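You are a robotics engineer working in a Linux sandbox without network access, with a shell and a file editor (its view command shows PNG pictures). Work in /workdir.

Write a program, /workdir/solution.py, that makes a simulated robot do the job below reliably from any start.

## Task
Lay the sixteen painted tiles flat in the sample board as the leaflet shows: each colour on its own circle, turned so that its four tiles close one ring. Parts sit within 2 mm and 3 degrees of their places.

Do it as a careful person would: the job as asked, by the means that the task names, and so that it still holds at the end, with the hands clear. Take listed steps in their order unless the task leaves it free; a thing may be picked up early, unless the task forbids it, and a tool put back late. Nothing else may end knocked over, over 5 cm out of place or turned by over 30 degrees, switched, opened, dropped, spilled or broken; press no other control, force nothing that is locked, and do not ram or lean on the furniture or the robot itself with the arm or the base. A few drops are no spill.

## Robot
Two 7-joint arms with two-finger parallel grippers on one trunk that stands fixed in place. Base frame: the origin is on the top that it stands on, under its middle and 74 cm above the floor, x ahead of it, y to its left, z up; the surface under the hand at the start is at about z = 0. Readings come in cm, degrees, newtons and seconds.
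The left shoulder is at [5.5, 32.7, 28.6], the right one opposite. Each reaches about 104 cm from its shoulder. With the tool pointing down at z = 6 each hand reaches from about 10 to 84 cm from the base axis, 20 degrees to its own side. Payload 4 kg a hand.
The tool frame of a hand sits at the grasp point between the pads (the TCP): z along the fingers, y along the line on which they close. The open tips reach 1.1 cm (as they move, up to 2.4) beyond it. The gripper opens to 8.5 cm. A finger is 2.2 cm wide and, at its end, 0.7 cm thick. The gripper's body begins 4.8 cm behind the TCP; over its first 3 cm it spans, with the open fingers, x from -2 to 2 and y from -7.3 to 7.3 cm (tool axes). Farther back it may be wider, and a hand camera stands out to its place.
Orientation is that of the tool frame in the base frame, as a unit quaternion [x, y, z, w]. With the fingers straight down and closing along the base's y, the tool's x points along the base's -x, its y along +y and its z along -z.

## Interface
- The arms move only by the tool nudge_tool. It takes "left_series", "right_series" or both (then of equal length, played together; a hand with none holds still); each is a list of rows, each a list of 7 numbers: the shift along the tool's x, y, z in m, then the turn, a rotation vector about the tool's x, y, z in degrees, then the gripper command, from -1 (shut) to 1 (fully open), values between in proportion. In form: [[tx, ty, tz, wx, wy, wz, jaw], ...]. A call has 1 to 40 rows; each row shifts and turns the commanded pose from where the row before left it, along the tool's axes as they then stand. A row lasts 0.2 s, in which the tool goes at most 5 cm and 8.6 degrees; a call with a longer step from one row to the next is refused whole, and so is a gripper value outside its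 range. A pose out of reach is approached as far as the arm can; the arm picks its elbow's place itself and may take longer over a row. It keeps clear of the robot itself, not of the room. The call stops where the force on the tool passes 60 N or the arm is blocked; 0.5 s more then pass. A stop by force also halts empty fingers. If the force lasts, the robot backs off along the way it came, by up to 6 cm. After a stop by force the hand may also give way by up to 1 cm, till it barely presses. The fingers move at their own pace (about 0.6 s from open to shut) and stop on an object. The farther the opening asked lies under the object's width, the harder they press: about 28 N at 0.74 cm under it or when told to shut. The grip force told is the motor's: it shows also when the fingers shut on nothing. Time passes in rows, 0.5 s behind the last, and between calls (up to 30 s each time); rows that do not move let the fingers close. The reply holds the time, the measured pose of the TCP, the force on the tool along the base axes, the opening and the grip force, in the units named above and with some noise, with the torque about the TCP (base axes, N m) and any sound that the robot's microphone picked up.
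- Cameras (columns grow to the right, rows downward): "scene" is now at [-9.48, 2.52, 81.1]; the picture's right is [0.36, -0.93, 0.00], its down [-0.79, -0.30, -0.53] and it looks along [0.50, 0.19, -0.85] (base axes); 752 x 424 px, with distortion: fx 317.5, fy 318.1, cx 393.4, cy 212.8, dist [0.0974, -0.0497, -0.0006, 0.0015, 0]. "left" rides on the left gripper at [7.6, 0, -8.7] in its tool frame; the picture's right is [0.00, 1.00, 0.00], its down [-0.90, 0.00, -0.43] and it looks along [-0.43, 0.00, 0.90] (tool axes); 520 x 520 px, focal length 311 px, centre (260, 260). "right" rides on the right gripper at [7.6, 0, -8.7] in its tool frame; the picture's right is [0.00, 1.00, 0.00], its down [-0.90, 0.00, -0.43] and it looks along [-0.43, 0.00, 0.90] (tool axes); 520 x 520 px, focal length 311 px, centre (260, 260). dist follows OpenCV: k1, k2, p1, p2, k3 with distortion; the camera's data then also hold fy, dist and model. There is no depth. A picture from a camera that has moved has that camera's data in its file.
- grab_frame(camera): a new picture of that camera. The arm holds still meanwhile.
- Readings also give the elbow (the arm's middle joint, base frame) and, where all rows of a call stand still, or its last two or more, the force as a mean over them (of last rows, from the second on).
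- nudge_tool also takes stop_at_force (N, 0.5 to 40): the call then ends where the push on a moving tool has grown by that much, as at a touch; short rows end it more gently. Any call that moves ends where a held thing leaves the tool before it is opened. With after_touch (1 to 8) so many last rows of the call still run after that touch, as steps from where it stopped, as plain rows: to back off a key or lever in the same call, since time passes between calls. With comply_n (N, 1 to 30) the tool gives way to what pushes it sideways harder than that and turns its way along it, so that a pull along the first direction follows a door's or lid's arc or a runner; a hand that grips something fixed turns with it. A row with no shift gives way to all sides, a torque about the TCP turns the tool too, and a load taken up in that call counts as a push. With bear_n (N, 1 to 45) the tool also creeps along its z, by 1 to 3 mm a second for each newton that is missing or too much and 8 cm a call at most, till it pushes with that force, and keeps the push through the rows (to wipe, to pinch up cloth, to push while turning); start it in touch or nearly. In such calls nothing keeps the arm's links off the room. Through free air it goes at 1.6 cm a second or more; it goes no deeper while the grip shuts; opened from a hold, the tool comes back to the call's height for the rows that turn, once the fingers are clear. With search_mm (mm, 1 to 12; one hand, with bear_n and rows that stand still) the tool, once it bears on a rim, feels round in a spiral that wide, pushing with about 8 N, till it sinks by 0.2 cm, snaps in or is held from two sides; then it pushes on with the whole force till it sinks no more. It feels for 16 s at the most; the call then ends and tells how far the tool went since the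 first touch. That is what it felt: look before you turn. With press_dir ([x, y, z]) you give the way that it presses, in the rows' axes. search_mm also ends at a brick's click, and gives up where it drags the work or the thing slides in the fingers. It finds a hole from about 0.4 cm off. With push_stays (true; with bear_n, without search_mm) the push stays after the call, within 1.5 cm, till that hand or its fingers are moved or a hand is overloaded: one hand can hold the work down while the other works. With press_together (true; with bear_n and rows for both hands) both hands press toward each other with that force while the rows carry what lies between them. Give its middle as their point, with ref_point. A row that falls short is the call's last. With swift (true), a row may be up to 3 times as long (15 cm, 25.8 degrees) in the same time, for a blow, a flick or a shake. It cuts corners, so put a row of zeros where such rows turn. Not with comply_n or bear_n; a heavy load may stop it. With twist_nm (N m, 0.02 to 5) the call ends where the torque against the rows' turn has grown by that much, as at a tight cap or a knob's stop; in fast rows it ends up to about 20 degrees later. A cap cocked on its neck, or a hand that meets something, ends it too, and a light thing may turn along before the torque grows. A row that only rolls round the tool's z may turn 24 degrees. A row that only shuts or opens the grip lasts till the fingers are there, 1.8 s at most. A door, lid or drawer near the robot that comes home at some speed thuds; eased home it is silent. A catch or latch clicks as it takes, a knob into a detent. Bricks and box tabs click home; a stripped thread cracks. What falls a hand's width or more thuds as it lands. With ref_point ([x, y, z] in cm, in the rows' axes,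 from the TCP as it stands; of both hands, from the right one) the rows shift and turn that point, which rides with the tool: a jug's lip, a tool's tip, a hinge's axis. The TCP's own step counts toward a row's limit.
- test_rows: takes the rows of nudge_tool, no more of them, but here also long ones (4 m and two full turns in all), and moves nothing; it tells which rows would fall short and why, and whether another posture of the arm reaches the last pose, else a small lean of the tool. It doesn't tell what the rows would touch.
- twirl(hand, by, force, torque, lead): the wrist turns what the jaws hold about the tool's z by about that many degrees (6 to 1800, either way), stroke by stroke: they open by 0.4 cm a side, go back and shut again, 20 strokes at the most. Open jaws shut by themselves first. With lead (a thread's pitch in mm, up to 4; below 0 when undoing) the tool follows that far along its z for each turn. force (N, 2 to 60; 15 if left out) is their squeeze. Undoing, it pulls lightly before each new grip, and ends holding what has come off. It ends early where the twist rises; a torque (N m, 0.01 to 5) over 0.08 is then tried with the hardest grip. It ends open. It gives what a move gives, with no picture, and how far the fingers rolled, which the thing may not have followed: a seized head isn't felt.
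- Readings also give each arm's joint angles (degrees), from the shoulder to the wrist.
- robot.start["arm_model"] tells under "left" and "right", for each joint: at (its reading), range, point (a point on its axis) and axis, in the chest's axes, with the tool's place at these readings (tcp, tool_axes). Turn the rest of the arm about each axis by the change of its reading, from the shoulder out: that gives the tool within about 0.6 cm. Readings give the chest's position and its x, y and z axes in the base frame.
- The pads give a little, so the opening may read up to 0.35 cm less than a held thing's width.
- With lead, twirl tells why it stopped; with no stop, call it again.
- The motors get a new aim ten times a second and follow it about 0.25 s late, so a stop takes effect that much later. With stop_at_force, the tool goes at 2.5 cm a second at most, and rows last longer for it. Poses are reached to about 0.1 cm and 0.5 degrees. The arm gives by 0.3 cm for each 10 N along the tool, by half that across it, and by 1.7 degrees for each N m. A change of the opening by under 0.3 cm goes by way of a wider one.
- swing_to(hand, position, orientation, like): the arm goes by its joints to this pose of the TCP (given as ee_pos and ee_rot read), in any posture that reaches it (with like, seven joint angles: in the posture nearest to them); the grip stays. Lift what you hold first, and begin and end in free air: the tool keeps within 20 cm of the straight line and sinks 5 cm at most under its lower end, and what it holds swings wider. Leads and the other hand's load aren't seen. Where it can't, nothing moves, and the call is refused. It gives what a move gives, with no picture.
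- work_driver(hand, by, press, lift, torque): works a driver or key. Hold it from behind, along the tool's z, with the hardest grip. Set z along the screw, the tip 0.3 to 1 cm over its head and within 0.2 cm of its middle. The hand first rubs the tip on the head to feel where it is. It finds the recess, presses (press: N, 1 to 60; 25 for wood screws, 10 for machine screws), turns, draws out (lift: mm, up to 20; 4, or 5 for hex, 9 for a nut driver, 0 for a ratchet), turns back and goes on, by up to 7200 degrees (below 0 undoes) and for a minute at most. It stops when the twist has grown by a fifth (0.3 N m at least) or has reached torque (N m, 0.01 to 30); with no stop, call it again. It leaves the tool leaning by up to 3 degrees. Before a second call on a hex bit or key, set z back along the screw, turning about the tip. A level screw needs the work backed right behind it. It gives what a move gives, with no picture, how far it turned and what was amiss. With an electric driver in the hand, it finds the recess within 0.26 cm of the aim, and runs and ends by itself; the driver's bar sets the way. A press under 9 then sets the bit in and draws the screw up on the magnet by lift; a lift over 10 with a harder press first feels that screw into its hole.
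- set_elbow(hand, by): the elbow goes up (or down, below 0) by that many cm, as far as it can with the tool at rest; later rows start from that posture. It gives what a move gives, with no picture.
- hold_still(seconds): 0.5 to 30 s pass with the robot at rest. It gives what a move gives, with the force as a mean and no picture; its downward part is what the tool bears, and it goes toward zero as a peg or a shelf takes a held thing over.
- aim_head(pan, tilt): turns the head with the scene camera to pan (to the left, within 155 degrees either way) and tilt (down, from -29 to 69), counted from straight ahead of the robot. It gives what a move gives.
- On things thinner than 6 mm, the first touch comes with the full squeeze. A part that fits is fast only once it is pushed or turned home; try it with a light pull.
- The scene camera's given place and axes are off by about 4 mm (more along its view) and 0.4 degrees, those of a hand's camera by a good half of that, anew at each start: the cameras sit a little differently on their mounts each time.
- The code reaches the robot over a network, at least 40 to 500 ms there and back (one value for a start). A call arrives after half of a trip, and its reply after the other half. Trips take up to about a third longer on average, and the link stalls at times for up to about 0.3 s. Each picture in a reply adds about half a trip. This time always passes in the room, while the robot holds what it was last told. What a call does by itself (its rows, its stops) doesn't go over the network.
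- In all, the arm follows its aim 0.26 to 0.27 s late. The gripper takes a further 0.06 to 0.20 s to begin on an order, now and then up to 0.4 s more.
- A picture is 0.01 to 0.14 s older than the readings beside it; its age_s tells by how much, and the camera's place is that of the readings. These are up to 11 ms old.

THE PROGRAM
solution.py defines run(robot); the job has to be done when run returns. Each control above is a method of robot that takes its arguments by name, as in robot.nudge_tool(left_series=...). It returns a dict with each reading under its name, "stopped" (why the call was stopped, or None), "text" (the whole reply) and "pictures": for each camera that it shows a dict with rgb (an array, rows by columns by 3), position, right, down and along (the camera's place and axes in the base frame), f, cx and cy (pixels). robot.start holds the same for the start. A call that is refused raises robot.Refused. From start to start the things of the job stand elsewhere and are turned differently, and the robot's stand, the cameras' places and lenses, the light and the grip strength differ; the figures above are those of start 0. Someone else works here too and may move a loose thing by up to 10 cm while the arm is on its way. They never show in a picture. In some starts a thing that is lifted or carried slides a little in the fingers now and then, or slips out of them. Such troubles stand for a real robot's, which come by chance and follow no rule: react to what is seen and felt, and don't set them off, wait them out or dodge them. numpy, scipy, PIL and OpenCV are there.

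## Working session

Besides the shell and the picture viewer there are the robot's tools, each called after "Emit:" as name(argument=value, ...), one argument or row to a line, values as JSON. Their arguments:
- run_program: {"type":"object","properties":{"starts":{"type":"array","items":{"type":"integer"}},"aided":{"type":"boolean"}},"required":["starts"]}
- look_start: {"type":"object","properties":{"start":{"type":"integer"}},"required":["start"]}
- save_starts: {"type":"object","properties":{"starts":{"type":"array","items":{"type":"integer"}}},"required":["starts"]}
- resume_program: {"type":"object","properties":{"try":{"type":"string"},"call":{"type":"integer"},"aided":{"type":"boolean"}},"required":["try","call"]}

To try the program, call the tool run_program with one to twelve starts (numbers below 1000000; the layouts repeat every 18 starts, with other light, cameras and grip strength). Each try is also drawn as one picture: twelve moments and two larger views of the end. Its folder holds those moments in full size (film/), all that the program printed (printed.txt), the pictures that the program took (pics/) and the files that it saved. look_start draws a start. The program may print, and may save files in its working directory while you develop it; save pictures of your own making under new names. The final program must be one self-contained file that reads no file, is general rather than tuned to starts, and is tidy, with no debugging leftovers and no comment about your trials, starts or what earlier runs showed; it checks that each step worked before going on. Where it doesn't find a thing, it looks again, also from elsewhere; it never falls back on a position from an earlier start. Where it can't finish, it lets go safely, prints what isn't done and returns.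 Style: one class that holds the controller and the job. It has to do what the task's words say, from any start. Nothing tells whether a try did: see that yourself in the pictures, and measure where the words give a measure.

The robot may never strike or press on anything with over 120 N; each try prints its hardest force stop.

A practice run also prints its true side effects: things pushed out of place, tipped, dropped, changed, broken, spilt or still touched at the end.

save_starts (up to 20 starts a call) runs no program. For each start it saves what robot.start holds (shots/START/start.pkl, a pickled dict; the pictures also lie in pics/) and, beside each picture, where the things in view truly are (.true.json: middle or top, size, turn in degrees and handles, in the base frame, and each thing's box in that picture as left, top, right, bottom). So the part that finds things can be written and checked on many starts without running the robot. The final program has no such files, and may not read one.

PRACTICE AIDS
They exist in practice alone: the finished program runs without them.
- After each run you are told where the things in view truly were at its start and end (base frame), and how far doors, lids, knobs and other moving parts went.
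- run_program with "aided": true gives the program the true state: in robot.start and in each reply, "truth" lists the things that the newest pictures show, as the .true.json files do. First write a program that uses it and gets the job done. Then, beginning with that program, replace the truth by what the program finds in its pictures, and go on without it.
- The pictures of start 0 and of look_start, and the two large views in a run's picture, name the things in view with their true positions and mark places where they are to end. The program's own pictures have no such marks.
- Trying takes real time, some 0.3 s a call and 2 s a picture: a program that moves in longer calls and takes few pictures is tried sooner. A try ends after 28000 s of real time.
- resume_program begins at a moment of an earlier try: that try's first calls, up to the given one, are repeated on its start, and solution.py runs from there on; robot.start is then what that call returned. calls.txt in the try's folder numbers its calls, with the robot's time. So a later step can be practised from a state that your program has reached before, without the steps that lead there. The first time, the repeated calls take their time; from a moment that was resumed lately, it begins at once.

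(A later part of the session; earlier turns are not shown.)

Emit:
run_program(
  starts=[7,8,9,10,11],
)

```text
start 7: the program ran to its end; ended at 655 s after 337 calls; force stops 0; side effects: none; picture: runs/017_start7/film.png
truly, at the start (base frame, cm): sample board middle [45.7, 2.0, 1.1], turned -1.0 degrees; orange tile middle [83.0, -6.2, 0.5], turned 7.0 degrees; orange tile middle [26.1, -16.5, 0.5], turned -162.0 degrees; orange tile middle [13.6, 1.2, 0.5], turned -174.0 degrees; orange tile middle [51.5, -18.3, 0.5], turned -34.0 degrees; blue tile middle [8.7, 9.9, 0.5], turned 104.0 degrees; blue tile middle [6.1, -17.1, 0.5], turned 71.0 degrees; blue tile middle [42.5, -22.6, 0.5], turned -110.0 degrees; blue tile middle [79.5, 11.5, 0.5], turned -80.0 degrees; green tile middle [64.4, -9.9, 0.5], turned 174.0 degrees; green tile middle [27.1, 3.2, 0.5], turned 58.0 degrees; green tile middle [33.9, -15.9, 0.5], turned 180.0 degrees; green tile middle [65.8, -18.0, 0.5], turned -126.0 degrees; grey tile middle [90.5, 1.6, 0.5], turned -14.0 degrees; grey tile middle [72.6, -8.2, 0.5], turned -75.0 degrees; grey tile middle [66.8, 9.3, 0.5], turned 119.0 degrees
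truly, at the end (base frame, cm): sample board middle [45.7, 2.0, 1.1], turned -1.0 degrees; orange tile middle [37.3, 11.6, 2.3], turned 89.0 degrees; orange tile middle [37.2, 6.3, 2.3], turned 179.0 degrees; orange tile middle [42.5, 6.2, 2.3], turned -91.0 degrees; orange tile middle [42.6, 11.5, 2.3], turned -1.0 degrees; blue tile middle [49.2, 6.0, 2.3], turned 178.0 degrees; blue tile middle [49.3, 11.4, 2.3], turned 88.0 degrees; blue tile middle [54.5, 5.9, 2.3], turned -92.0 degrees; blue tile middle [54.6, 11.2, 2.3], turned -1.0 degrees; green tile middle [42.3, -0.5, 2.3], turned -2.0 degrees; green tile middle [37.1, -0.4, 2.3], turned 89.0 degrees; green tile middle [36.9, -5.7, 2.3], turned 179.0 degrees; green tile middle [42.2, -5.8, 2.3], turned -91.0 degrees; grey tile middle [48.9, -6.0, 2.3], turned 178.0 degrees; grey tile middle [54.2, -6.1, 2.3], turned -91.0 degrees; grey tile middle [54.3, -0.8, 2.3], turned -1.0 degrees
All sixteen tiles are laid.
16 laid 857 s real 156 s cpu

start 8: the program ran to its end; ended at 584 s after 291 calls; force stops 0; side effects: none; picture: runs/017_start8/film.png
truly, at the start (base frame, cm): sample board middle [44.5, 2.1, 1.1], turned 0.0 degrees; orange tile middle [86.5, -13.6, 0.5], turned 165.0 degrees; orange tile middle [33.2, -18.1, 0.5], turned 145.0 degrees; orange tile middle [35.6, -28.1, 0.5], turned -114.0 degrees; orange tile middle [73.8, 8.2, 0.5], turned -102.0 degrees; blue tile middle [7.6, -18.5, 0.5], turned -149.0 degrees; blue tile middle [23.7, -2.6, 0.5], turned 173.0 degrees; blue tile middle [19.9, 19.4, 0.5], turned 69.0 degrees; blue tile middle [84.7, 15.3, 0.5], turned 126.0 degrees; green tile middle [78.1, -1.6, 0.5], turned -49.0 degrees; green tile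 middle [23.7, 11.2, 0.5], turned 20.0 degrees; green tile middle [8.0, 7.8, 0.5], turned -85.0 degrees; green tile middle [75.5, 16.7, 0.5], turned 36.0 degrees; grey tile middle [75.0, -13.0, 0.5], turned -128.0 degrees; grey tile middle [54.4, -20.5, 0.5], turned 8.0 degrees; grey tile middle [68.0, -1.9, 0.5], turned -122.0 degrees
truly, at the end (base frame, cm): sample board middle [44.5, 2.1, 1.1], turned 0.0 degrees; orange tile middle [35.9, 11.5, 2.3], turned 90.0 degrees; orange tile middle [35.9, 6.3, 2.3], turned 180.0 degrees; orange tile middle [41.1, 6.2, 2.3], turned -90.0 degrees; orange tile middle [41.1, 11.5, 2.3], turned 0.0 degrees; blue tile middle [53.1, 11.5, 2.3], turned 0.0 degrees; blue tile middle [47.9, 6.2, 2.3], turned -180.0 degrees; blue tile middle [47.9, 11.5, 2.3], turned 90.0 degrees; blue tile middle [53.2, 6.2, 2.3], turned -89.0 degrees; green tile middle [35.8, -0.5, 2.3], turned 90.0 degrees; green tile middle [41.1, -0.5, 2.3], turned 0.0 degrees; green tile middle [41.1, -5.7, 2.3], turned -90.0 degrees; green tile middle [35.8, -5.8, 2.3], turned 180.0 degrees; grey tile middle [47.8, -0.5, 2.3], turned 90.0 degrees; grey tile middle [53.1, -0.5, 2.3], turned 0.0 degrees; grey tile middle [53.1, -5.8, 2.3], turned -90.0 degrees
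The orange tile is not in the fingers; looking for it.
All sixteen tiles are laid.
16 laid 742 s real 108 s cpu

start 9: the program ran to its end; ended at 718 s after 370 calls; force stops 0; side effects: none; picture: runs/017_start9/film.png
truly, at the start (base frame, cm): sample board middle [51.0, 1.7, 1.1], turned 0.0 degrees; orange tile middle [96.4, -17.9, 0.5], turned -2.0 degrees; orange tile middle [29.9, -5.8, 0.5], turned 130.0 degrees; orange tile middle [20.5, -4.4, 0.5], turned -83.0 degrees; orange tile middle [83.3, -1.8, 0.5], turned 71.0 degrees; blue tile middle [9.5, -5.1, 0.5], turned 137.0 degrees; blue tile middle [15.4, 8.3, 0.5], turned -64.0 degrees; blue tile middle [30.9, 4.7, 0.5], turned -136.0 degrees; blue tile middle [58.0, -23.7, 0.5], turned 114.0 degrees; green tile middle [96.4, 5.2, 0.5], turned -158.0 degrees; green tile middle [33.2, 13.4, 0.5], turned 170.0 degrees; green tile middle [35.8, -17.3, 0.5], turned 64.0 degrees; green tile middle [75.0, 22.7, 0.5], turned -23.0 degrees; grey tile middle [69.6, -17.4, 0.5], turned -167.0 degrees; grey tile middle [71.5, -6.7, 0.5], turned -3.0 degrees; grey tile middle [70.9, 4.6, 0.5], turned -137.0 degrees
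truly, at the end (base frame, cm): sample board middle [51.0, 1.7, 1.1], turned 0.0 degrees; orange tile middle [47.6, 11.2, 2.3], turned 0.0 degrees; orange tile middle [42.3, 5.9, 2.3], turned 180.0 degrees; orange tile middle [47.6, 5.9, 2.3], turned -90.0 degrees; orange tile middle [42.3, 11.2, 2.3], turned 90.0 degrees; blue tile middle [54.3, 5.8, 2.3], turned -180.0 degrees; blue tile middle [59.6, 5.9, 2.3], turned -90.0 degrees; blue tile middle [59.7, 11.1, 2.3], turned 0.0 degrees; blue tile middle [54.3, 11.2, 2.3], turned 90.0 degrees; green tile middle [47.7, -6.2, 2.3], turned -90.0 degrees; green tile middle [42.4, -6.1, 2.3], turned 180.0 degrees; green tile middle [42.4, -0.9, 2.3], turned 90.0 degrees; green tile middle [47.7, -0.8, 2.3], turned 0.0 degrees; grey tile middle [59.7, -6.1, 2.3], turned -90.0 degrees; grey tile middle [59.6, -0.8, 2.3], turned 0.0 degrees; grey tile middle [54.4, -6.1, 2.3], turned -180.0 degrees
The orange tile is not in the fingers; looking for it.
The blue tile is not in the fingers; looking for it.
The blue tile is not in the fingers; looking for it.
The green tile is not in the fingers; looking for it.
All sixteen tiles are laid.
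16 laid 935 s real 146 s cpu

start 10: the program ran to its end; ended at 850 s after 389 calls; force stops 0; side effects: none; picture: runs/017_start10/film.png
truly, at the start (base frame, cm): sample board middle [46.9, 1.0, 1.1], turned 0.0 degrees; orange tile middle [93.8, 0.7, 0.5], turned 133.0 degrees; orange tile middle [28.0, -2.3, 0.5], turned -65.0 degrees; orange tile middle [16.7, 23.3, 0.5], turned 85.0 degrees; orange tile middle [67.9, -6.8, 0.5], turned -52.0 degrees; blue tile middle [25.1, 13.8, 0.5], turned -86.0 degrees; blue tile middle [30.3, -19.2, 0.5], turned -52.0 degrees; blue tile middle [19.6, -17.1, 0.5], turned 78.0 degrees; blue tile middle [54.2, -22.5, 0.5], turned -123.0 degrees; green tile middle [71.9, -23.2, 0.5], turned -165.0 degrees; green tile middle [11.4, -6.1, 0.5], turned 174.0 degrees; green tile middle [16.8, 9.0, 0.5], turned 173.0 degrees; green tile middle [66.2, 12.3, 0.5], turned 2.0 degrees; grey tile middle [80.5, 17.2, 0.5], turned 55.0 degrees; grey tile middle [69.2, 3.9, 0.5], turned 15.0 degrees; grey tile middle [80.1, -16.4, 0.5], turned 161.0 degrees
truly, at the end (base frame, cm): sample board middle [46.9, 1.0, 1.1], turned 0.0 degrees; orange tile middle [38.2, 10.4, 2.3], turned 90.0 degrees; orange tile middle [43.5, 5.1, 2.3], turned -90.0 degrees; orange tile middle [38.2, 5.1, 2.3], turned -180.0 degrees; orange tile middle [43.5, 10.5, 2.3], turned 0.0 degrees; blue tile middle [55.5, 5.2, 2.3], turned -90.0 degrees; blue tile middle [55.5, 10.5, 2.3], turned 1.0 degrees; blue tile middle [50.2, 10.5, 2.3], turned 91.0 degrees; blue tile middle [50.2, 5.1, 2.3], turned -180.0 degrees; green tile middle [38.2, -6.9, 2.3], turned -180.0 degrees; green tile middle [43.6, -6.9, 2.3], turned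 -90.0 degrees; green tile middle [38.3, -1.6, 2.3], turned 90.0 degrees; green tile middle [43.5, -1.5, 2.3], turned 0.0 degrees; grey tile middle [55.5, -6.8, 2.3], turned -90.0 degrees; grey tile middle [50.2, -6.9, 2.3], turned -180.0 degrees; grey tile middle [50.3, -1.6, 2.3], turned 90.0 degrees
The green tile is not in the fingers; looking for it.
Trouble: the left arm was stopped: stopped (left hand): the arm was blocked; the commanded pose is now the measured one.
All sixteen tiles are laid.
16 laid 1099 s real 190 s cpu

start 11: the program ran to its end; ended at 802 s after 360 calls; force stops 0; side effects: none; picture: runs/017_start11/film.png
truly, at the start (base frame, cm): sample board middle [45.2, 1.6, 1.1], turned -4.0 degrees; orange tile middle [62.8, -25.5, 0.5], turned -106.0 degrees; orange tile middle [5.5, -20.8, 0.5], turned -69.0 degrees; orange tile middle [15.2, -22.1, 0.5], turned -155.0 degrees; orange tile middle [63.3, 2.2, 0.5], turned 103.0 degrees; blue tile middle [23.9, 9.3, 0.5], turned 61.0 degrees; blue tile middle [26.6, -5.6, 0.5], turned 153.0 degrees; blue tile middle [26.6, -18.9, 0.5], turned 143.0 degrees; blue tile middle [51.0, -20.0, 0.5], turned -163.0 degrees; green tile middle [92.2, 6.2, 0.5], turned -94.0 degrees; green tile middle [14.9, 14.8, 0.5], turned -132.0 degrees; green tile middle [14.1, 3.1, 0.5], turned -156.0 degrees; green tile middle [69.8, 12.6, 0.5], turned -135.0 degrees; grey tile middle [72.8, -4.4, 0.5], turned 21.0 degrees; grey tile middle [80.4, 11.4, 0.5], turned -148.0 degrees; grey tile middle [72.2, -13.0, 0.5], turned -178.0 degrees
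truly, at the end (base frame, cm): sample board middle [45.2, 1.6, 1.1], turned -4.0 degrees; orange tile middle [42.1, 6.0, 2.3], turned -93.0 degrees; orange tile middle [37.1, 11.6, 2.3], turned 87.0 degrees; orange tile middle [36.8, 6.3, 2.3], turned 176.0 degrees; orange tile middle [42.4, 11.3, 2.3], turned -3.0 degrees; blue tile middle [49.1, 10.8, 2.3], turned 87.0 degrees; blue tile middle [54.0, 5.2, 2.3], turned -94.0 degrees; blue tile middle [54.4, 10.5, 2.3], turned -4.0 degrees; blue tile middle [48.8, 5.6, 2.3], turned 176.0 degrees; green tile middle [41.6, -0.7, 2.3], turned -4.0 degrees; green tile middle [41.4, -6.0, 2.3], turned -93.0 degrees; green tile middle [36.1, -5.7, 2.3], turned 176.0 degrees; green tile middle [36.4, -0.4, 2.3], turned 86.0 degrees; grey tile middle [53.6, -1.4, 2.3], turned -3.0 degrees; grey tile middle [53.3, -6.7, 2.3], turned -93.0 degrees; grey tile middle [48.0, -6.4, 2.3], turned 177.0 degrees
The orange tile is not in the fingers; looking for it.
The blue tile is not in the fingers; looking for it.
The green tile is not in the fingers; looking for it.
The green tile is not in the fingers; looking for it.
All sixteen tiles are laid.
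16 laid 979 s real 153 s cpu
```

```bash
cd /workdir/runs; for s in 7 8 9 10 11; do echo == $s; grep -c pressed 017_start$s/log.txt; grep -E "REFUSED|NOGLIDE|stopped|fell short|not in the|pressed" 017_start$s/log.txt | cut -c1-330; done
```

```text
== 7
0
334s/467r/91c #152 REFUSED left [36. 11. 30. 42.  2. 85. -1.] [37. 43. 54. 41. 56.  3. -4.] [89.64 14.36 76.74] [5.01 5.32 5.62 5.91 6.2  6.04 5.59 5.13 4.66]
334s/467r/91c #152 REFUSED left [36. 11. 30. 42.  2. 85. -1.] [36. 27. 42. 41. 29. 44. -3.] [77.95 31.18 77.11] [5.01 5.17 5.32 5.47 5.62 5.77 5.91 6.06 6.2 ]
338s/471r/91c #154 REFUSED left [36. 27. 42. 40. 29. 45. -3.] [37. 43. 54. 41. 56.  3. -4.] [89.64 14.36 76.74] [6.19 6.23 6.01 5.79 5.56 5.34 5.11 4.89 4.66]
== 8
0
109s/148r/27c #40    nudge_tool right [ 33.21 -18.06   2.42] err [ 0.   -0.01  0.03 -0.03 -0.11 -0.14] dq 0 dt 2.000 the tile is not in the fingers None 0.020 [ 29.  33.   0. 132.  -1.  15. -62.] room 4.780
112s/151r/27c #41    nudge_tool right [ 33.21 -18.06   3.92] err [-0.03 -0.09 -0.03 -0.03 -0.11 -0.28] dq 0 dt 1.200 the tile is not in the fingers None 0.020 [ 29.  31.   0. 132.  -1.  18. -62.] room 5.038
300s/410r/61c #139    nudge_tool right [ 65.92 -11.93   2.28] err [ 0.12  0.   -0.18 -0.04 -0.11 -0.11] dq 0 dt 3.200 stopped in row 11 (right hand): the force on the tool changed by as much as was asked; the commanded pose now lies on the row's line, as far along as the tool got stopped in row 11 (right hand): the force on the 
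522s/682r/96c #258    nudge_tool right [13.22 -3.57  2.28] err [ 0.14 -0.04 -0.12 -0.07 -0.03 -0.01] dq 0 dt 3.200 stopped in row 11 (right hand): the force on the tool changed by as much as was asked; the commanded pose now lies on the row's line, as far along as the tool got stopped in row 11 (right hand): the force on the too
== 9
0
166s/225r/40c #68    nudge_tool right [47.71 11.24  6.72] err [ 21.43 -14.36   0.03   0.16   0.   -21.07] dq 0 dt 3.200 the tile is not in the fingers stopped in row 13 (right hand): the held thing left the tool; the commanded pose is now the measured one 0.030 [ 40.  57.  38.  69. 146. -65. 111.] room 6.424
168s/229r/40c #69    nudge_tool right [ 62.08 -10.19   8.19] err [ 0.35 -0.01  0.02  0.06  0.09  0.06] dq 0 dt 1.100 the tile is not in the fingers None 0.030 [ 39.  56.  38.  69. 146. -66. 110.] room 6.365
228s/308r/54c #98    nudge_tool right [ 71.78 -26.48   2.28] err [ 0.19 -0.01 -0.2   0.13 -0.08 -0.16] dq 0 dt 3.200 stopped in row 11 (right hand): the force on the tool changed by as much as was asked; the commanded pose now lies on the row's line, as far along as the tool got stopped in row 11 (right hand): the force on the t
292s/401r/66c #135    nudge_tool right [54.35  5.91  6.72] err [ -0.33  -5.63  -0.04  -0.08  -0.41 -10.61] dq 0 dt 3.000 the tile is not in the fingers stopped in row 12 (right hand): the held thing left the tool; the commanded pose is now the measured one 0.000 [ 68.  58.  52.  77. 134. -67. -90.] room 7.364
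294s/403r/66c #136    nudge_tool right [48.72  5.57  8.26] err [ 0.08 -0.14 -0.06  0.07  0.09 -0.  ] dq 0 dt 1.100 the tile is not in the fingers None 0.000 [ 68.  57.  52.  77. 135. -68. -91.] room 8.209
395s/539r/91c #183    nudge_tool left [12.48 -4.49  2.33] err [-0.19  0.01 -0.6   0.08  0.03  0.02] dq 0 dt 2.200 stopped in row 8 (left hand): the force on the tool changed by as much as was asked; the commanded pose now lies on the row's line, as far along as the tool got stopped in row 8 (left hand): the force on the tool cha
422s/572r/93c #196    nudge_tool right [54.35  5.95  6.82] err [-1.92  0.55  0.07 -0.11 -0.11  1.98] dq 0 dt 4.700 the tile is not in the fingers stopped in row 20 (right hand): the held thing left the tool; the commanded pose is now the measured one 0.040 [ 49.  53.  20.  69. -18.  60. -30.] room 6.974
425s/575r/93c #197    nudge_tool right [52.43  5.4   8.25] err [-0.22 -0.05 -0.04  0.11 -0.   -0.  ] dq 0 dt 1.100 the tile is not in the fingers None 0.040 [ 49.  52.  20.  69. -18.  62. -30.] room 6.911
504s/670r/108c #247    nudge_tool left [ 52.5  -18.5    6.62] err [  4.08 -39.18   0.06  -0.36  -0.05   0.15] dq 0 dt 2.300 the tile is not in the fingers stopped in row 8 (left hand): the held thing left the tool; the commanded pose is now the measured one 0.010 [14. 64.  0. 45. -0. 72.  9.] room 4.083
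507s/672r/108c #248    nudge_tool left [71.32 16.11  8.06] err [-0.02 -0.15  0.17  0.22 -0.05 -0.  ] dq 0 dt 1.000 the tile is not in the fingers None 0.010 [14. 63.  0. 44. -0. 74.  9.] room 4.480
530s/695r/112c #260    nudge_tool left [ 52.5  -18.5    2.12] err [ 0.06 -0.05 -0.22 -0.25 -0.06  0.13] dq 0 dt 3.200 stopped in row 11 (left hand): the force on the tool changed by as much as was asked; the commanded pose now lies on the row's line, as far along as the tool got stopped in row 11 (left hand): the force on the to
== 10
0
206s/273r/45c #82    nudge_tool left [ 39.75 -24.69   2.12] err [ 0.18 -0.04 -0.17  0.05 -0.11  0.22] dq 0 dt 3.100 stopped in row 11 (left hand): the force on the tool changed by as much as was asked; the commanded pose now lies on the row's line, as far along as the tool got stopped in row 11 (left hand): the force on the tool
373s/510r/80c #175    nudge_tool left [11.35 -6.19  2.42] err [ 0.01  0.    0.02  0.11 -0.01 -0.05] dq 0 dt 1.900 the tile is not in the fingers None 0.000 [  46.   55.  -57.  115. -116.  -49.   46.] room 1.649
376s/512r/80c #176    nudge_tool left [11.35 -6.19  3.92] err [ 0.02 -0.05 -0.05  0.01  0.11 -0.05] dq 0 dt 1.100 the tile is not in the fingers None 0.000 [  45.   53.  -58.  115. -119.  -51.   47.] room 1.318
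450s/610r/103c #202    swing_to left [18.57 18.67 24.01] err [ -2.07 -14.32  -7.23   1.4    0.98   3.86] dq 28.755 dt 5.300 stopped (left hand): the arm was blocked; the commanded pose is now the measured one stopped (left hand): the arm was blocked; the commanded pose is now the measured one 6.190 [ -2.   6. -22. 104. -17.  74.
612s/771r/137c #267    nudge_tool right [ 48.5  -19.5    2.12] err [-0.06  0.04 -0.17 -0.02  0.11 -0.17] dq 0 dt 3.100 stopped in row 11 (right hand): the force on the tool changed by as much as was asked; the commanded pose now lies on the row's line, as far along as the tool got stopped in row 11 (right hand): the force on the
637s/807r/142c #279    nudge_tool right [ 40.52 -23.51   2.33] err [ 0.04 -0.04 -0.28  0.11 -0.11 -0.11] dq 0 dt 2.800 stopped in row 10 (right hand): the force on the tool changed by as much as was asked; the commanded pose now lies on the row's line, as far along as the tool got stopped in row 10 (right hand): the force on the
821s/1049r/180c #375    nudge_tool left [57.16 -6.88 12.4 ] err [-0.33  0.06  3.56  0.01 -0.11 -0.02] dq 0 dt 1.400 it fell short None 6.240 [ 33.  83. -37.   2.  25. 113. 143.] room -1.948
== 11
0
164s/209r/45c #54    nudge_tool right [63.25  2.12  2.42] err [ 0.01  0.01  0.02 -0.1  -0.13  0.07] dq 0 dt 2.100 the tile is not in the fingers None 0.000 [ 49.  73.  57.  49. -55.  78.   4.] room 4.806
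168s/212r/45c #55    nudge_tool right [63.25  2.12  3.92] err [ 0.02  0.02 -0.06 -0.1  -0.13  0.18] dq 0 dt 1.400 the tile is not in the fingers None 0.000 [ 49.  72.  57.  48. -54.  80.   3.] room 6.335
278s/357r/64c #104    nudge_tool left [ 34.51 -23.52   2.33] err [-0.15  0.07 -0.14 -0.21 -0.08 -0.1 ] dq 0 dt 3.000 stopped in row 11 (left hand): the force on the tool changed by as much as was asked; the commanded pose now lies on the row's line, as far along as the tool got stopped in row 11 (left hand): the force on the too
336s/428r/72c #129    nudge_tool right [48.82  5.5   6.72] err [  2.47  18.1   -0.09   0.23  -0.12 -15.09] dq 0 dt 2.500 the tile is not in the fingers stopped in row 8 (right hand): the held thing left the tool; the commanded pose is now the measured one 0.000 [ 25.  40.   1.  97.  -1.  43. -11.] room 5.236
339s/431r/72c #130    nudge_tool right [ 50.26 -12.71   8.31] err [ 0.    0.28  0.02 -0.13  0.1   0.11] dq 0 dt 1.100 the tile is not in the fingers None 0.000 [ 25.  39.   1.  96.  -1.  45. -11.] room 5.153
575s/692r/107c #246    nudge_tool right [41.65 -0.81  6.82] err [ 1.94 16.93 -0.04  0.09  0.26 67.42] dq 0 dt 2.600 the tile is not in the fingers stopped in row 9 (right hand): the held thing left the tool; the commanded pose is now the measured one 0.010 [ 30.  55.  -4.  63.   3.  62. -15.] room 6.280
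578s/695r/107c #247    nudge_tool right [58.66  0.2   8.36] err [ 0.01  0.05  0.07 -0.11 -0.02  0.11] dq 0 dt 1.100 the tile is not in the fingers None 0.010 [ 30.  54.  -4.  62.   3.  64. -15.] room 6.251
598s/721r/113c #257    nudge_tool right [41.65 -0.81  6.82] err [ 2.34 19.48 -0.02  0.18  0.17 69.51] dq 0 dt 2.300 the tile is not in the fingers stopped in row 7 (right hand): the held thing left the tool; the commanded pose is now the measured one 0.000 [ 30.  58.  -3.  56.   3.  66. -15.] room 6.350
601s/724r/113c #258    nudge_tool right [61.22  0.46  8.34] err [ 0.02  0.1   0.06 -0.13  0.1   0.23] dq 0 dt 1.300 the tile is not in the fingers None 0.000 [ 30.  58.  -3.  55.   3.  68. -15.] room 6.319
740s/915r/136c #325    nudge_tool left [64.52  0.51  2.33] err [ 0.08 -0.04 -0.24  0.22 -0.1  -0.08] dq 0 dt 3.400 stopped in row 11 (left hand): the force on the tool changed by as much as was asked; the commanded pose now lies on the row's line, as far along as the tool got stopped in row 11 (left hand): the force on the tool 
```

```bash
cd /workdir/runs; grep -n -E "#(19[5-9]|20[0-6]) " 017_start10/log.txt | cut -c1-420; echo; grep -n -E "#(36[4-9]|37[0-9]) " 017_start10/log.txt | cut -c1-420; echo;  grep -n -E "#(3[7-9]|4[0-6]) " 017_start8/log.txt | cut -c1-400
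```

```text
235:428s/584r/98c #195 tiles 6 laid 9 [[grey [ 80.06 -16.42   0.9 ] 161.324 0.974] [green [ 71.88 -23.17   0.9 ] -164.992 0.941]]
236:434s/590r/99c #196    swing_to left [11.11 -1.54 26.97] err [ 0.04  0.06  0.05  0.   -0.07  0.03] dq 0.719 dt 6.800 None None 6.190 [ 15.  17. -51. 109. -19.  62. 101.] room 4.745
237:434s/592r/100c #197 tiles 6 laid 9 [[green [16.86  8.88  0.9 ] 173.640 0.979]]
238:440s/597r/100c #198    swing_to left [ 82.74 -13.65  24.08] err [-0.02 -0.09  0.06  0.12 -0.11 -0.05] dq 1.959 dt 5.700 None None 6.190 [ 28.  64.  14.  31. -44.  48.  44.] room 7.312
239:440s/599r/100c #199 tiles 6 laid 9 [[grey [ 80.1  -16.38   0.9 ] 161.378 0.977]]
240:445s/603r/101c #200    swing_to left [50.23 -1.04 27.01] err [-0.01  0.02 -0.02 -0.14  0.02 -0.07] dq 1.190 dt 4.500 None None 6.190 [36. 36.  1. 62. -5. 82. 93.] room 6.757
241:445s/606r/103c #201 tiles 6 laid 9 []
242:450s/610r/103c #202    swing_to left [18.57 18.67 24.01] err [ -2.07 -14.32  -7.23   1.4    0.98   3.86] dq 28.755 dt 5.300 stopped (left hand): the arm was blocked; the commanded pose is now the measured one stopped (left hand): the arm was blocked; the commanded pose is now the measured one 6.190 [ -2.   6. -22. 104. -17.  74. 114.] room 2.370
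243:457s/614r/103c #203    swing_to left [58.62 24.11 67.33] err [ 0.03  0.01  0.02  0.16 -0.04  0.14] dq 4.500 dt 6.700 None None 6.190 [37. 11. 32. 42.  2. 85. -1.] room 5.048
244:458s/616r/103c #204 board score 1.228
245:458s/617r/104c #204 leaflet score 0.965 1.115 [50.  19.5  0. ] 0.000
246:463s/620r/104c #205    swing_to left [44.24  0.45 18.92] err [ 0.03 -0.02  0.02  0.02  0.12  0.06] dq 2.003 dt 5.500 None None 6.190 [ 87.  35.  50.  99.  -4.  45. -63.] room 7.957

431:794s/1025r/179c #364 leaflet score 0.563 0.750 [48.  19.5  0. ] 358.500
432:794s/1025r/179c #364 move left grey [80.39 17.16  0.9 ] 55.027 to [55.5  -6.81  2.7 ] lean 15.000 skew 0.000 135.182 [  3.97  63.86 -16.57  41.33   9.58  62.24  21.85]
433:805s/1030r/179c #365    swing_to left [79.56 17.74 10.1 ] err [-0.01  0.01  0.   -0.    0.31  0.03] dq 2.084 dt 10.900 None None 6.200 [  4.  63. -15.  42.   8.  61.  23.] room 4.698
434:805s/1032r/180c #366 tiles 1 laid 15 [[grey [80.43 17.18  0.9 ] 55.001 0.979]]
435:807s/1033r/180c #368    swing_to left [80.45 17.17  2.73] err [-0.01 -0.01  0.03 -0.21  0.02 -0.02] dq 0.275 dt 2.300 None None 6.200 [  5.  70. -14.  41.   8.  56.  23.] room 3.158
436:809s/1035r/180c #369    nudge_tool left [80.45 17.17  2.73] err [-0.    0.   -0.02 -0.17  0.12 -0.02] dq 0 dt 1.500 None None 5.040 [  5.  70. -14.  41.   8.  56.  23.] room 3.156
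437:815s/1042r/180c #370    nudge_tool left [55.48 -6.81  7.03] err [ 0.07  0.   -0.01 -0.25 -0.07 -0.3 ] dq 0 dt 6.200 None None 5.040 [ 26.  73. -38.  33.  26.  91. 134.] room 6.870
438:815s/1043r/180c #371 board fit [46.8   1.71] 0.290 72 72 0.179
439:815s/1043r/180c #371 in hand [ 0.04 -0.07 -0.27  5.51 -0.25  0.34] 0.972 5.040
440:817s/1045r/180c #372    swing_to left [55.75 -6.87  5.39] err [ 0.02 -0.01  0.07  0.01  0.   -0.02] dq 0.126 dt 2.000 None None 5.040 [ 30.  81. -38.  15.  25. 103. 140.] room 5.537
441:817s/1045r/180c #372 poised [ 0.01 -0.04  0.54 -0.   -0.    0.03]
442:818s/1046r/180c #373    swing_to left [55.75 -6.87  5.16] err [ 0.01 -0.02  0.01  0.01 -0.11 -0.02] dq 0.202 dt 1.000 None None 5.040 [ 30.  81. -38.  15.  25. 103. 140.] room 5.404
443:818s/1046r/180c #373 lowered 0.367 [ 0.02 -0.01  0.36  0.11 -0.01  0.03] [0.000 -0.200 0.300]
444:820s/1048r/180c #374    nudge_tool left [55.75 -6.87  5.16] err [ 0.02 -0.02  0.01  0.01 -0.11 -0.02] dq 0 dt 1.700 None None 6.240 [ 30.  81. -38.  15.  25. 103. 140.] room 5.404
445:821s/1049r/180c #375    nudge_tool left [57.16 -6.88 12.4 ] err [-0.33  0.06  3.56  0.01 -0.11 -0.02] dq 0 dt 1.400 it fell short None 6.240 [ 33.  83. -37.   2.  25. 113. 143.] room -1.948
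446:821s/1052r/182c #376 seat [-0.1  -0.   -0.01 -0.64 -0.56  0.37] 0.055 0.981
447:821s/1052r/182c #376 tiles 0 laid 16 [[grey [55.5  -6.79  2.69] -89.340 0.981]]
448:827s/1059r/182c #377    swing_to left [42.97  5.55 10.62] err [-0.03  0.06 -0.01  0.38 -0.02 -0.14] dq 0.569 dt 6.200 None None 6.240 [ 12.  68. -67.  70.  49.  99. 151.] room 5.152
449:827s/1060r/182c #378 board fit [46.88  1.75] 0.400 92 99 0.099
450:827s/1062r/183c #378 seat [-0.02  0.04 -0.02 -1.08 -0.11 -0.15] 0.061 0.950
451:827s/1062r/183c #378 seat [ 0.04 -0.02 -0.02 -0.56  0.14 -0.03] 0.062 0.965
452:827s/1062r/183c #378 seat [ 0.02  0.   -0.03 -0.52 -0.37 -0.02] 0.062 0.925
453:827s/1062r/183c #378 seat [ 0.03  0.03 -0.02 -0.95  0.06 -0.36] 0.061 0.970
454:827s/1062r/183c #378 tiles 0 laid 16 [[orange [43.45 10.42  2.68] 0.252 0.950] [orange [38.17  5.07  2.68] -179.632 0.965] [orange [43.51  5.06  2.67] -89.618 0.925] [orange [38.14 10.37  2.68] 90.037 0.970]]
455:830s/1065r/183c #379    swing_to left [53.51  7.19 11.14] err [-0.05 -0.01  0.05 -0.02  0.08 -0.27] dq 0.656 dt 3.300 None None 6.240 [  4.  66. -68.  68.  56.  90. 161.] room 4.638

44:104s/143r/27c #37 tiles 15 laid 1 [[orange [ 33.21 -18.06   0.9 ] 145.167 0.941]]
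45:107s/146r/27c #39    swing_to right [ 33.21 -18.06   2.42] err [-0.01 -0.    0.06 -0.03 -0.11 -0.14] dq 0.627 dt 3.500 None None 6.210 [ 29.  33.   0. 132.  -1.  15. -62.] room 4.718
46:109s/148r/27c #40    nudge_tool right [ 33.21 -18.06   2.42] err [ 0.   -0.01  0.03 -0.03 -0.11 -0.14] dq 0 dt 2.000 the tile is not in the fingers None 0.020 [ 29.  33.   0. 132.  -1.  15. -62.] room 4.780
47:112s/151r/27c #41    nudge_tool right [ 33.21 -18.06   3.92] err [-0.03 -0.09 -0.03 -0.03 -0.11 -0.28] dq 0 dt 1.200 the tile is not in the fingers None 0.020 [ 29.  31.   0. 132.  -1.  18. -62.] room 5.038
48:114s/153r/27c #42    nudge_tool right [ 33.21 -18.06   3.92] err [-0.03 -0.09 -0.01 -0.03 -0.11 -0.28] dq 0 dt 2.000 None None 6.170 [ 29.  31.   0. 131.  -1.  18. -62.] room 5.038
49:116s/155r/27c #43    nudge_tool right [ 33.21 -18.06  11.42] err [-0.01 -0.13  0.03 -0.03 -0.11 -0.28] dq 0 dt 2.200 None None 6.170 [ 29.  19.   1. 127.  -1.  34. -62.] room 4.385
50:116s/158r/29c #44 tiles 15 laid 1 [[orange [ 26.6  -11.27   0.9 ] 136.915 0.961]]
51:116s/161r/30c #45 leaflet score 0.936 1.086 [47.5 20.   0. ] 358.500
52:116s/162r/30c #45 move right orange [ 26.6  -11.27   0.9 ] 136.915 to [35.87  6.24  2.7 ] lean 0.000 skew 0.000 12.358 [ 46.25  19.88   0.01 130.3   -0.    29.83 -89.33]
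53:122s/164r/30c #46    swing_to right [ 26.6  -11.27   9.92] err [-0.05 -0.05  0.01  0.08  0.21  0.09] dq 2.591 dt 5.400 None None 6.170 [ 49.  20.   3. 130.  -1.  30. -88.] room 5.098
```

```bash
cd /workdir/runs; ls 017_start10 017_start10/film; sed -n 200,206p 017_start10/calls.txt | cut -c1-400; cat ../dev/mont.py; ls 017_start10/pics | sed -n 1,400p | tr '\n' ' ' | cut -c1-3000
```

```text
017_start10:
calls.txt
end.pkl
film
film.png
log.txt
pics
printed.txt
solution.py
survey.pkl

017_start10/film:
00_0s.png
01_47s.png
02_94s.png
03_149s.png
04_202s.png
05_283s.png
06_359s.png
07_518s.png
08_582s.png
09_667s.png
10_748s.png
11_850s.png
200 434.5 s grab_frame
201 440.1 s swing_to
202 440.2 s grab_frame
203 444.6 s swing_to
204 444.8 s grab_frame
205 449.9 s swing_to
206 456.6 s swing_to
import cv2,glob,sys,numpy as np
run=sys.argv[1]; ims=[]
for n in sys.argv[2:]:
    f=glob.glob(f'/workdir/runs/{run}/pics/{int(n):03d}_*.png')[0]; im=cv2.resize(cv2.imread(f),(400,400)); cv2.putText(im,n,(5,20),0,.6,(0,0,255),2); ims.append(im)
while len(ims)%4: ims.append(ims[0]*0)
cv2.imwrite('/tmp/m.png',np.vstack([np.hstack(ims[i:i+4]) for i in range(0,len(ims),4)]))
000_left.json 000_left.png 000_right.json 000_right.png 000_scene.json 000_scene.png 005_scene.json 005_scene.png 012_scene.json 012_scene.png 015_left.json 015_left.png 017_left.json 017_left.png 021_left.json 021_left.png 024_left.json 024_left.png 027_left.json 027_left.png 030_left.json 030_left.png 033_left.json 033_left.png 036_left.json 036_left.png 040_left.json 040_left.png 041_scene.json 041_scene.png 045_left.json 045_left.png 051_left.json 051_left.png 057_left.json 057_left.png 058_scene.json 058_scene.png 060_left.json 060_left.png 067_left.json 067_left.png 072_left.json 072_left.png 073_scene.json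 073_scene.png 078_left.json 078_left.png 084_left.json 084_left.png 090_left.json 090_left.png 091_scene.json 091_scene.png 093_left.json 093_left.png 094_scene.json 094_scene.png 098_left.json 098_left.png 108_left.json 108_left.png 109_scene.json 109_scene.png 114_left.json 114_left.png 119_left.json 119_left.png 125_left.json 125_left.png 126_scene.json 126_scene.png 128_left.json 128_left.png 134_left.json 134_left.png 139_left.json 139_left.png 140_scene.json 140_scene.png 142_left.json 142_left.png 147_left.json 147_left.png 153_left.json 153_left.png 154_scene.json 154_scene.png 157_left.json 157_left.png 163_left.json 163_left.png 168_left.json 168_left.png 169_scene.json 169_scene.png 171_left.json 171_left.png 176_left.json 176_left.png 182_left.json 182_left.png 184_left.json 184_left.png 185_scene.json 185_scene.png 187_left.json 187_left.png 192_left.json 192_left.png 198_left.json 198_left.png 199_scene.json 199_scene.png 202_left.json 202_left.png 211_left.json 211_left.png 213_left.json 213_left.png 215_left.json 215_left.png 217_left.json 217_left.png 220_left.json 220_left.png 223_left.json 223_left.png 226_left.json 226_left.png 229_left.json 229_left.png 231_left.json 231_left.png 233_left.json 233_left.png 235_left.json 235_left.png 240_scene.json 240_scene.png 242_left.json 242_left.png 244_left.json 244_left.png 247_left.json 247_left.png 249_left.json 249_left.png 253_left.json 253_left.png 255_left.json 255_left.png 257_left.json 257_left.png 259_left.json 259_left.png 261_left.json 261_left.png 265_left.json 265_left.png 268_left.json 268_left.png 270_left.json 270_left.png 272_left.json 272_left.png 275_left.json 275_left.png 277_left.json 277_left.png 281_left.json 281_left.png 282_scene.json 282_scene.png 284_left.json 284_left.png 289_left.json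 289_left.png 294_left.json 294_left.png 295_scene.json 295_scene.png 300_right.json 300_right.png 310_right.json 310_right.png 311_scene.json 311_scene.png 313_right.json 313_right.png 322_right.json 322_right.png 323_scene.json 323_scene.png 326_left.json 326_left.png 331_left.json 331_left.png 336_left.json 336_left.png 337_scene.json 337_scene.png 341_left.json 341_left.png 350_left.json 350_left.png 351_scene.json 351_scene.png 354_left.json 354_left.png 359_left.json 359_left.png 364_left.json 364_left.png 365_scene.json 365_scene.png 367_left.json 367_left.png 3
```

```bash
cd /workdir/runs; grep -n -E "#(17[1-9]|18[0-9]|19[0-5]) " 017_start10/log.txt | cut -c1-300; echo; grep -n -E "#(20[6-9]|21[0-9]|22[0-9]|23[0-9]|24[0-9]) " 017_start10/log.txt | grep -E "tiles|move" | cut -c1-300
```

```text
212:369s/503r/79c #171    swing_to left [11.34 -6.16  9.92] err [ 0.03 -0.01 -0.03  0.01  0.11 -0.11] dq 0.623 dt 3.800 None None 6.290 [  41.   48.  -66.  112. -127.  -58.   53.] room 2.252
213:369s/506r/80c #172 tiles 7 laid 9 [[green [11.35 -6.19  0.9 ] 174.106 0.978] [grey [19.81 -1.56  0.9 ] 5.408 0.978]]
214:372s/508r/80c #174    swing_to left [11.35 -6.19  2.42] err [ 0.    0.    0.05  0.11 -0.01 -0.05] dq 0.305 dt 2.800 None None 6.290 [  46.   55.  -57.  115. -116.  -50.   46.] room 1.676
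215:373s/510r/80c #175    nudge_tool left [11.35 -6.19  2.42] err [ 0.01  0.    0.02  0.11 -0.01 -0.05] dq 0 dt 1.900 the tile is not in the fingers None 0.000 [  46.   55.  -57.  115. -116.  -49.   46.] room 1.649
216:376s/512r/80c #176    nudge_tool left [11.35 -6.19  3.92] err [ 0.02 -0.05 -0.05  0.01  0.11 -0.05] dq 0 dt 1.100 the tile is not in the fingers None 0.000 [  45.   53.  -58.  115. -119.  -51.   47.] room 1.318
217:378s/514r/80c #177    nudge_tool left [11.35 -6.19  3.92] err [-0.02 -0.03 -0.01  0.11 -0.01 -0.05] dq 0 dt 1.900 None None 6.190 [  45.   53.  -58.  115. -119.  -51.   47.] room 1.279
218:380s/516r/80c #178    nudge_tool left [11.35 -6.19 11.42] err [-0.06 -0.14 -0.01  0.01  0.11 -0.05] dq 0 dt 1.900 None None 6.190 [  40.   46.  -67.  111. -129.  -59.   55.] room 2.625
219:380s/518r/81c #179 tiles 6 laid 9 [[grey [19.79 -1.57  0.9 ] 5.416 0.976]]
220:385s/523r/81c #180    swing_to left [45.95 -4.94 25.62] err [-0.02 -0.01 -0.01  0.02 -0.15  0.18] dq 3.437 dt 5.000 None None 6.190 [  44.   46.  -23.   54. -147.  -97.   50.] room 7.902
221:385s/528r/85c #181 tiles 6 laid 9 []
222:391s/533r/86c #182    swing_to left [ 37.21 -10.87  24.89] err [-0.03  0.02 -0.   -0.01 -0.04 -0.  ] dq 3.010 dt 6.100 None None 6.190 [  50.   39.  -25.   66. -150.  -85.   60.] room 7.826
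223:391s/537r/89c #183 tiles 6 laid 9 []
224:397s/542r/89c #184    swing_to left [39.94 11.14 26.59] err [ 0.08  0.    0.01 -0.14 -0.06 -0.25] dq 2.524 dt 6.000 None None 6.190 [  48.   29.   -2.   84. -157.  -90.   41.] room 6.856
225:397s/545r/90c #185 tiles 6 laid 9 []
226:406s/553r/91c #186    swing_to left [79.92  5.39 24.08] err [ 0.   -0.   -0.04  0.19 -0.18 -0.08] dq 2.186 dt 8.800 None None 6.190 [   7.   68.  -78.   33. -104.  -79.  160.] room 5.001
227:406s/555r/92c #187 tiles 6 laid 9 [[grey [ 80.02 -16.42   0.9 ] 161.341 0.969]]
228:411s/560r/93c #188    swing_to left [ 58.53 -24.18  41.47] err [ 0.03  0.   -0.05 -0.1  -0.05  0.22] dq 2.147 dt 5.100 None None 6.190 [ 28.  35. -41.  83. -75. -32. 114.] room 6.246
229:414s/563r/93c #189    swing_to left [24.77 -2.89 23.  ] err [-0.01  0.01  0.   -0.04 -0.18  0.2 ] dq 3.794 dt 3.300 None None 6.190 [ 49.   2.  -4. 133. -47.  18.  66.] room 4.404
230:414s/566r/94c #190 tiles 5 laid 9 []
231:420s/571r/95c #191    swing_to left [21.53  9.87 26.27] err [-0.01 -0.    0.02 -0.16  0.12 -0.  ] dq 1.852 dt 5.700 None None 6.190 [  5.  -7. -34. 122. -18.  59.  92.] room 2.274
232:421s/572r/95c #192    swing_to left [15.63 14.07 26.01] err [-0.02  0.02 -0.01  0.34 -0.23  0.1 ] dq 1.162 dt 1.300 None None 6.190 [ 12. -13. -38. 124.  -9.  67. 101.] room 0.866
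233:421s/575r/96c #193 tiles 6 laid 9 [[green [16.78  8.89  0.9 ] 173.581 0.977]]
234:428s/581r/97c #194    swing_to left [67.8   7.   27.46] err [ 0.01  0.05  0.01 -0.25  0.16  0.08] dq 2.517 dt 6.400 None None 6.190 [ 29.  38.  19.  63. -22.  62.  29.] room 6.431
235:428s/584r/98c #195 tiles 6 laid 9 [[grey [ 80.06 -16.42   0.9 ] 161.324 0.974] [green [ 71.88 -23.17   0.9 ] -164.992 0.941]]

253:478s/635r/107c #213 tiles 1 laid 9 [[grey [69.18  3.85  0.9 ] 15.597 0.974]]
254:478s/637r/108c #213 tiles 1 laid 9 []
255:478s/638r/110c #213 tiles 1 laid 9 []
256:478s/641r/111c #213 tiles 1 laid 9 []
259:493s/652r/113c #216 tiles 4 laid 9 [[grey [80.37 17.23  0.9 ] 54.991 0.975] [grey [ 80.06 -16.38   0.9 ] 161.582 0.973] [grey [69.12  3.83  0.9 ] 15.631 0.977] [green [ 71.9  -23.17   0.9 ] -164.758 0.973]]
261:498s/656r/114c #218 tiles 6 laid 9 [[grey [19.81 -1.56  0.9 ] 5.601 0.971] [green [16.77  8.91  0.9 ] 173.732 0.969]]
263:502s/661r/115c #220 tiles 6 laid 9 [[green [ 71.88 -23.18   0.9 ] -164.801 0.973] [grey [ 80.04 -16.39   0.9 ] 161.487 0.976]]
265:507s/666r/116c #222 tiles 6 laid 9 [[grey [19.78 -1.54  0.9 ] 5.563 0.970] [green [16.75  8.94  0.9 ] 173.742 0.977]]
267:514s/671r/116c #224 tiles 6 laid 9 [[green [16.81  8.86  0.9 ] 173.775 0.981]]
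270:520s/679r/119c #227 tiles 6 laid 9 []
273:529s/685r/120c #230 tiles 6 laid 9 [[grey [80.39 17.16  0.9 ] 55.027 0.974] [grey [69.14  3.75  0.9 ] 15.640 0.975]]
275:533s/691r/122c #232 tiles 6 laid 9 [[grey [69.11  3.82  0.9 ] 15.627 0.973] [grey [ 80.08 -16.38   0.9 ] 161.573 0.972] [green [ 71.93 -23.18   0.9 ] -164.725 0.974]]
277:541s/697r/123c #234 tiles 6 laid 9 [[grey [19.78 -1.51  0.9 ] 5.606 0.974] [green [16.75  8.96  0.9 ] 173.717 0.975]]
279:548s/704r/124c #236 tiles 6 laid 9 []
281:552s/707r/125c #238 tiles 6 laid 9 [[green [ 71.89 -23.17   0.9 ] -164.770 0.973] [grey [ 80.05 -16.38   0.9 ] 161.506 0.977]]
285:560s/715r/127c #242 tiles 7 laid 9 [[green [ 4.29 -3.49  0.9 ] 159.868 0.954]]
287:560s/717r/128c #243 move left green [16.75  8.96  0.9 ] 173.717 to [38.21 -1.63  2.7 ] lean 0.000 skew 0.000 23.207 [ 12.45  53.34 -87.95 134.79  63.27  63.82 -43.96]
289:566s/721r/129c #245 tiles 7 laid 9 [[green [16.73  8.86  0.9 ] 173.721 0.976] [grey [19.77 -1.61  0.9 ] 5.571 0.979]]
```

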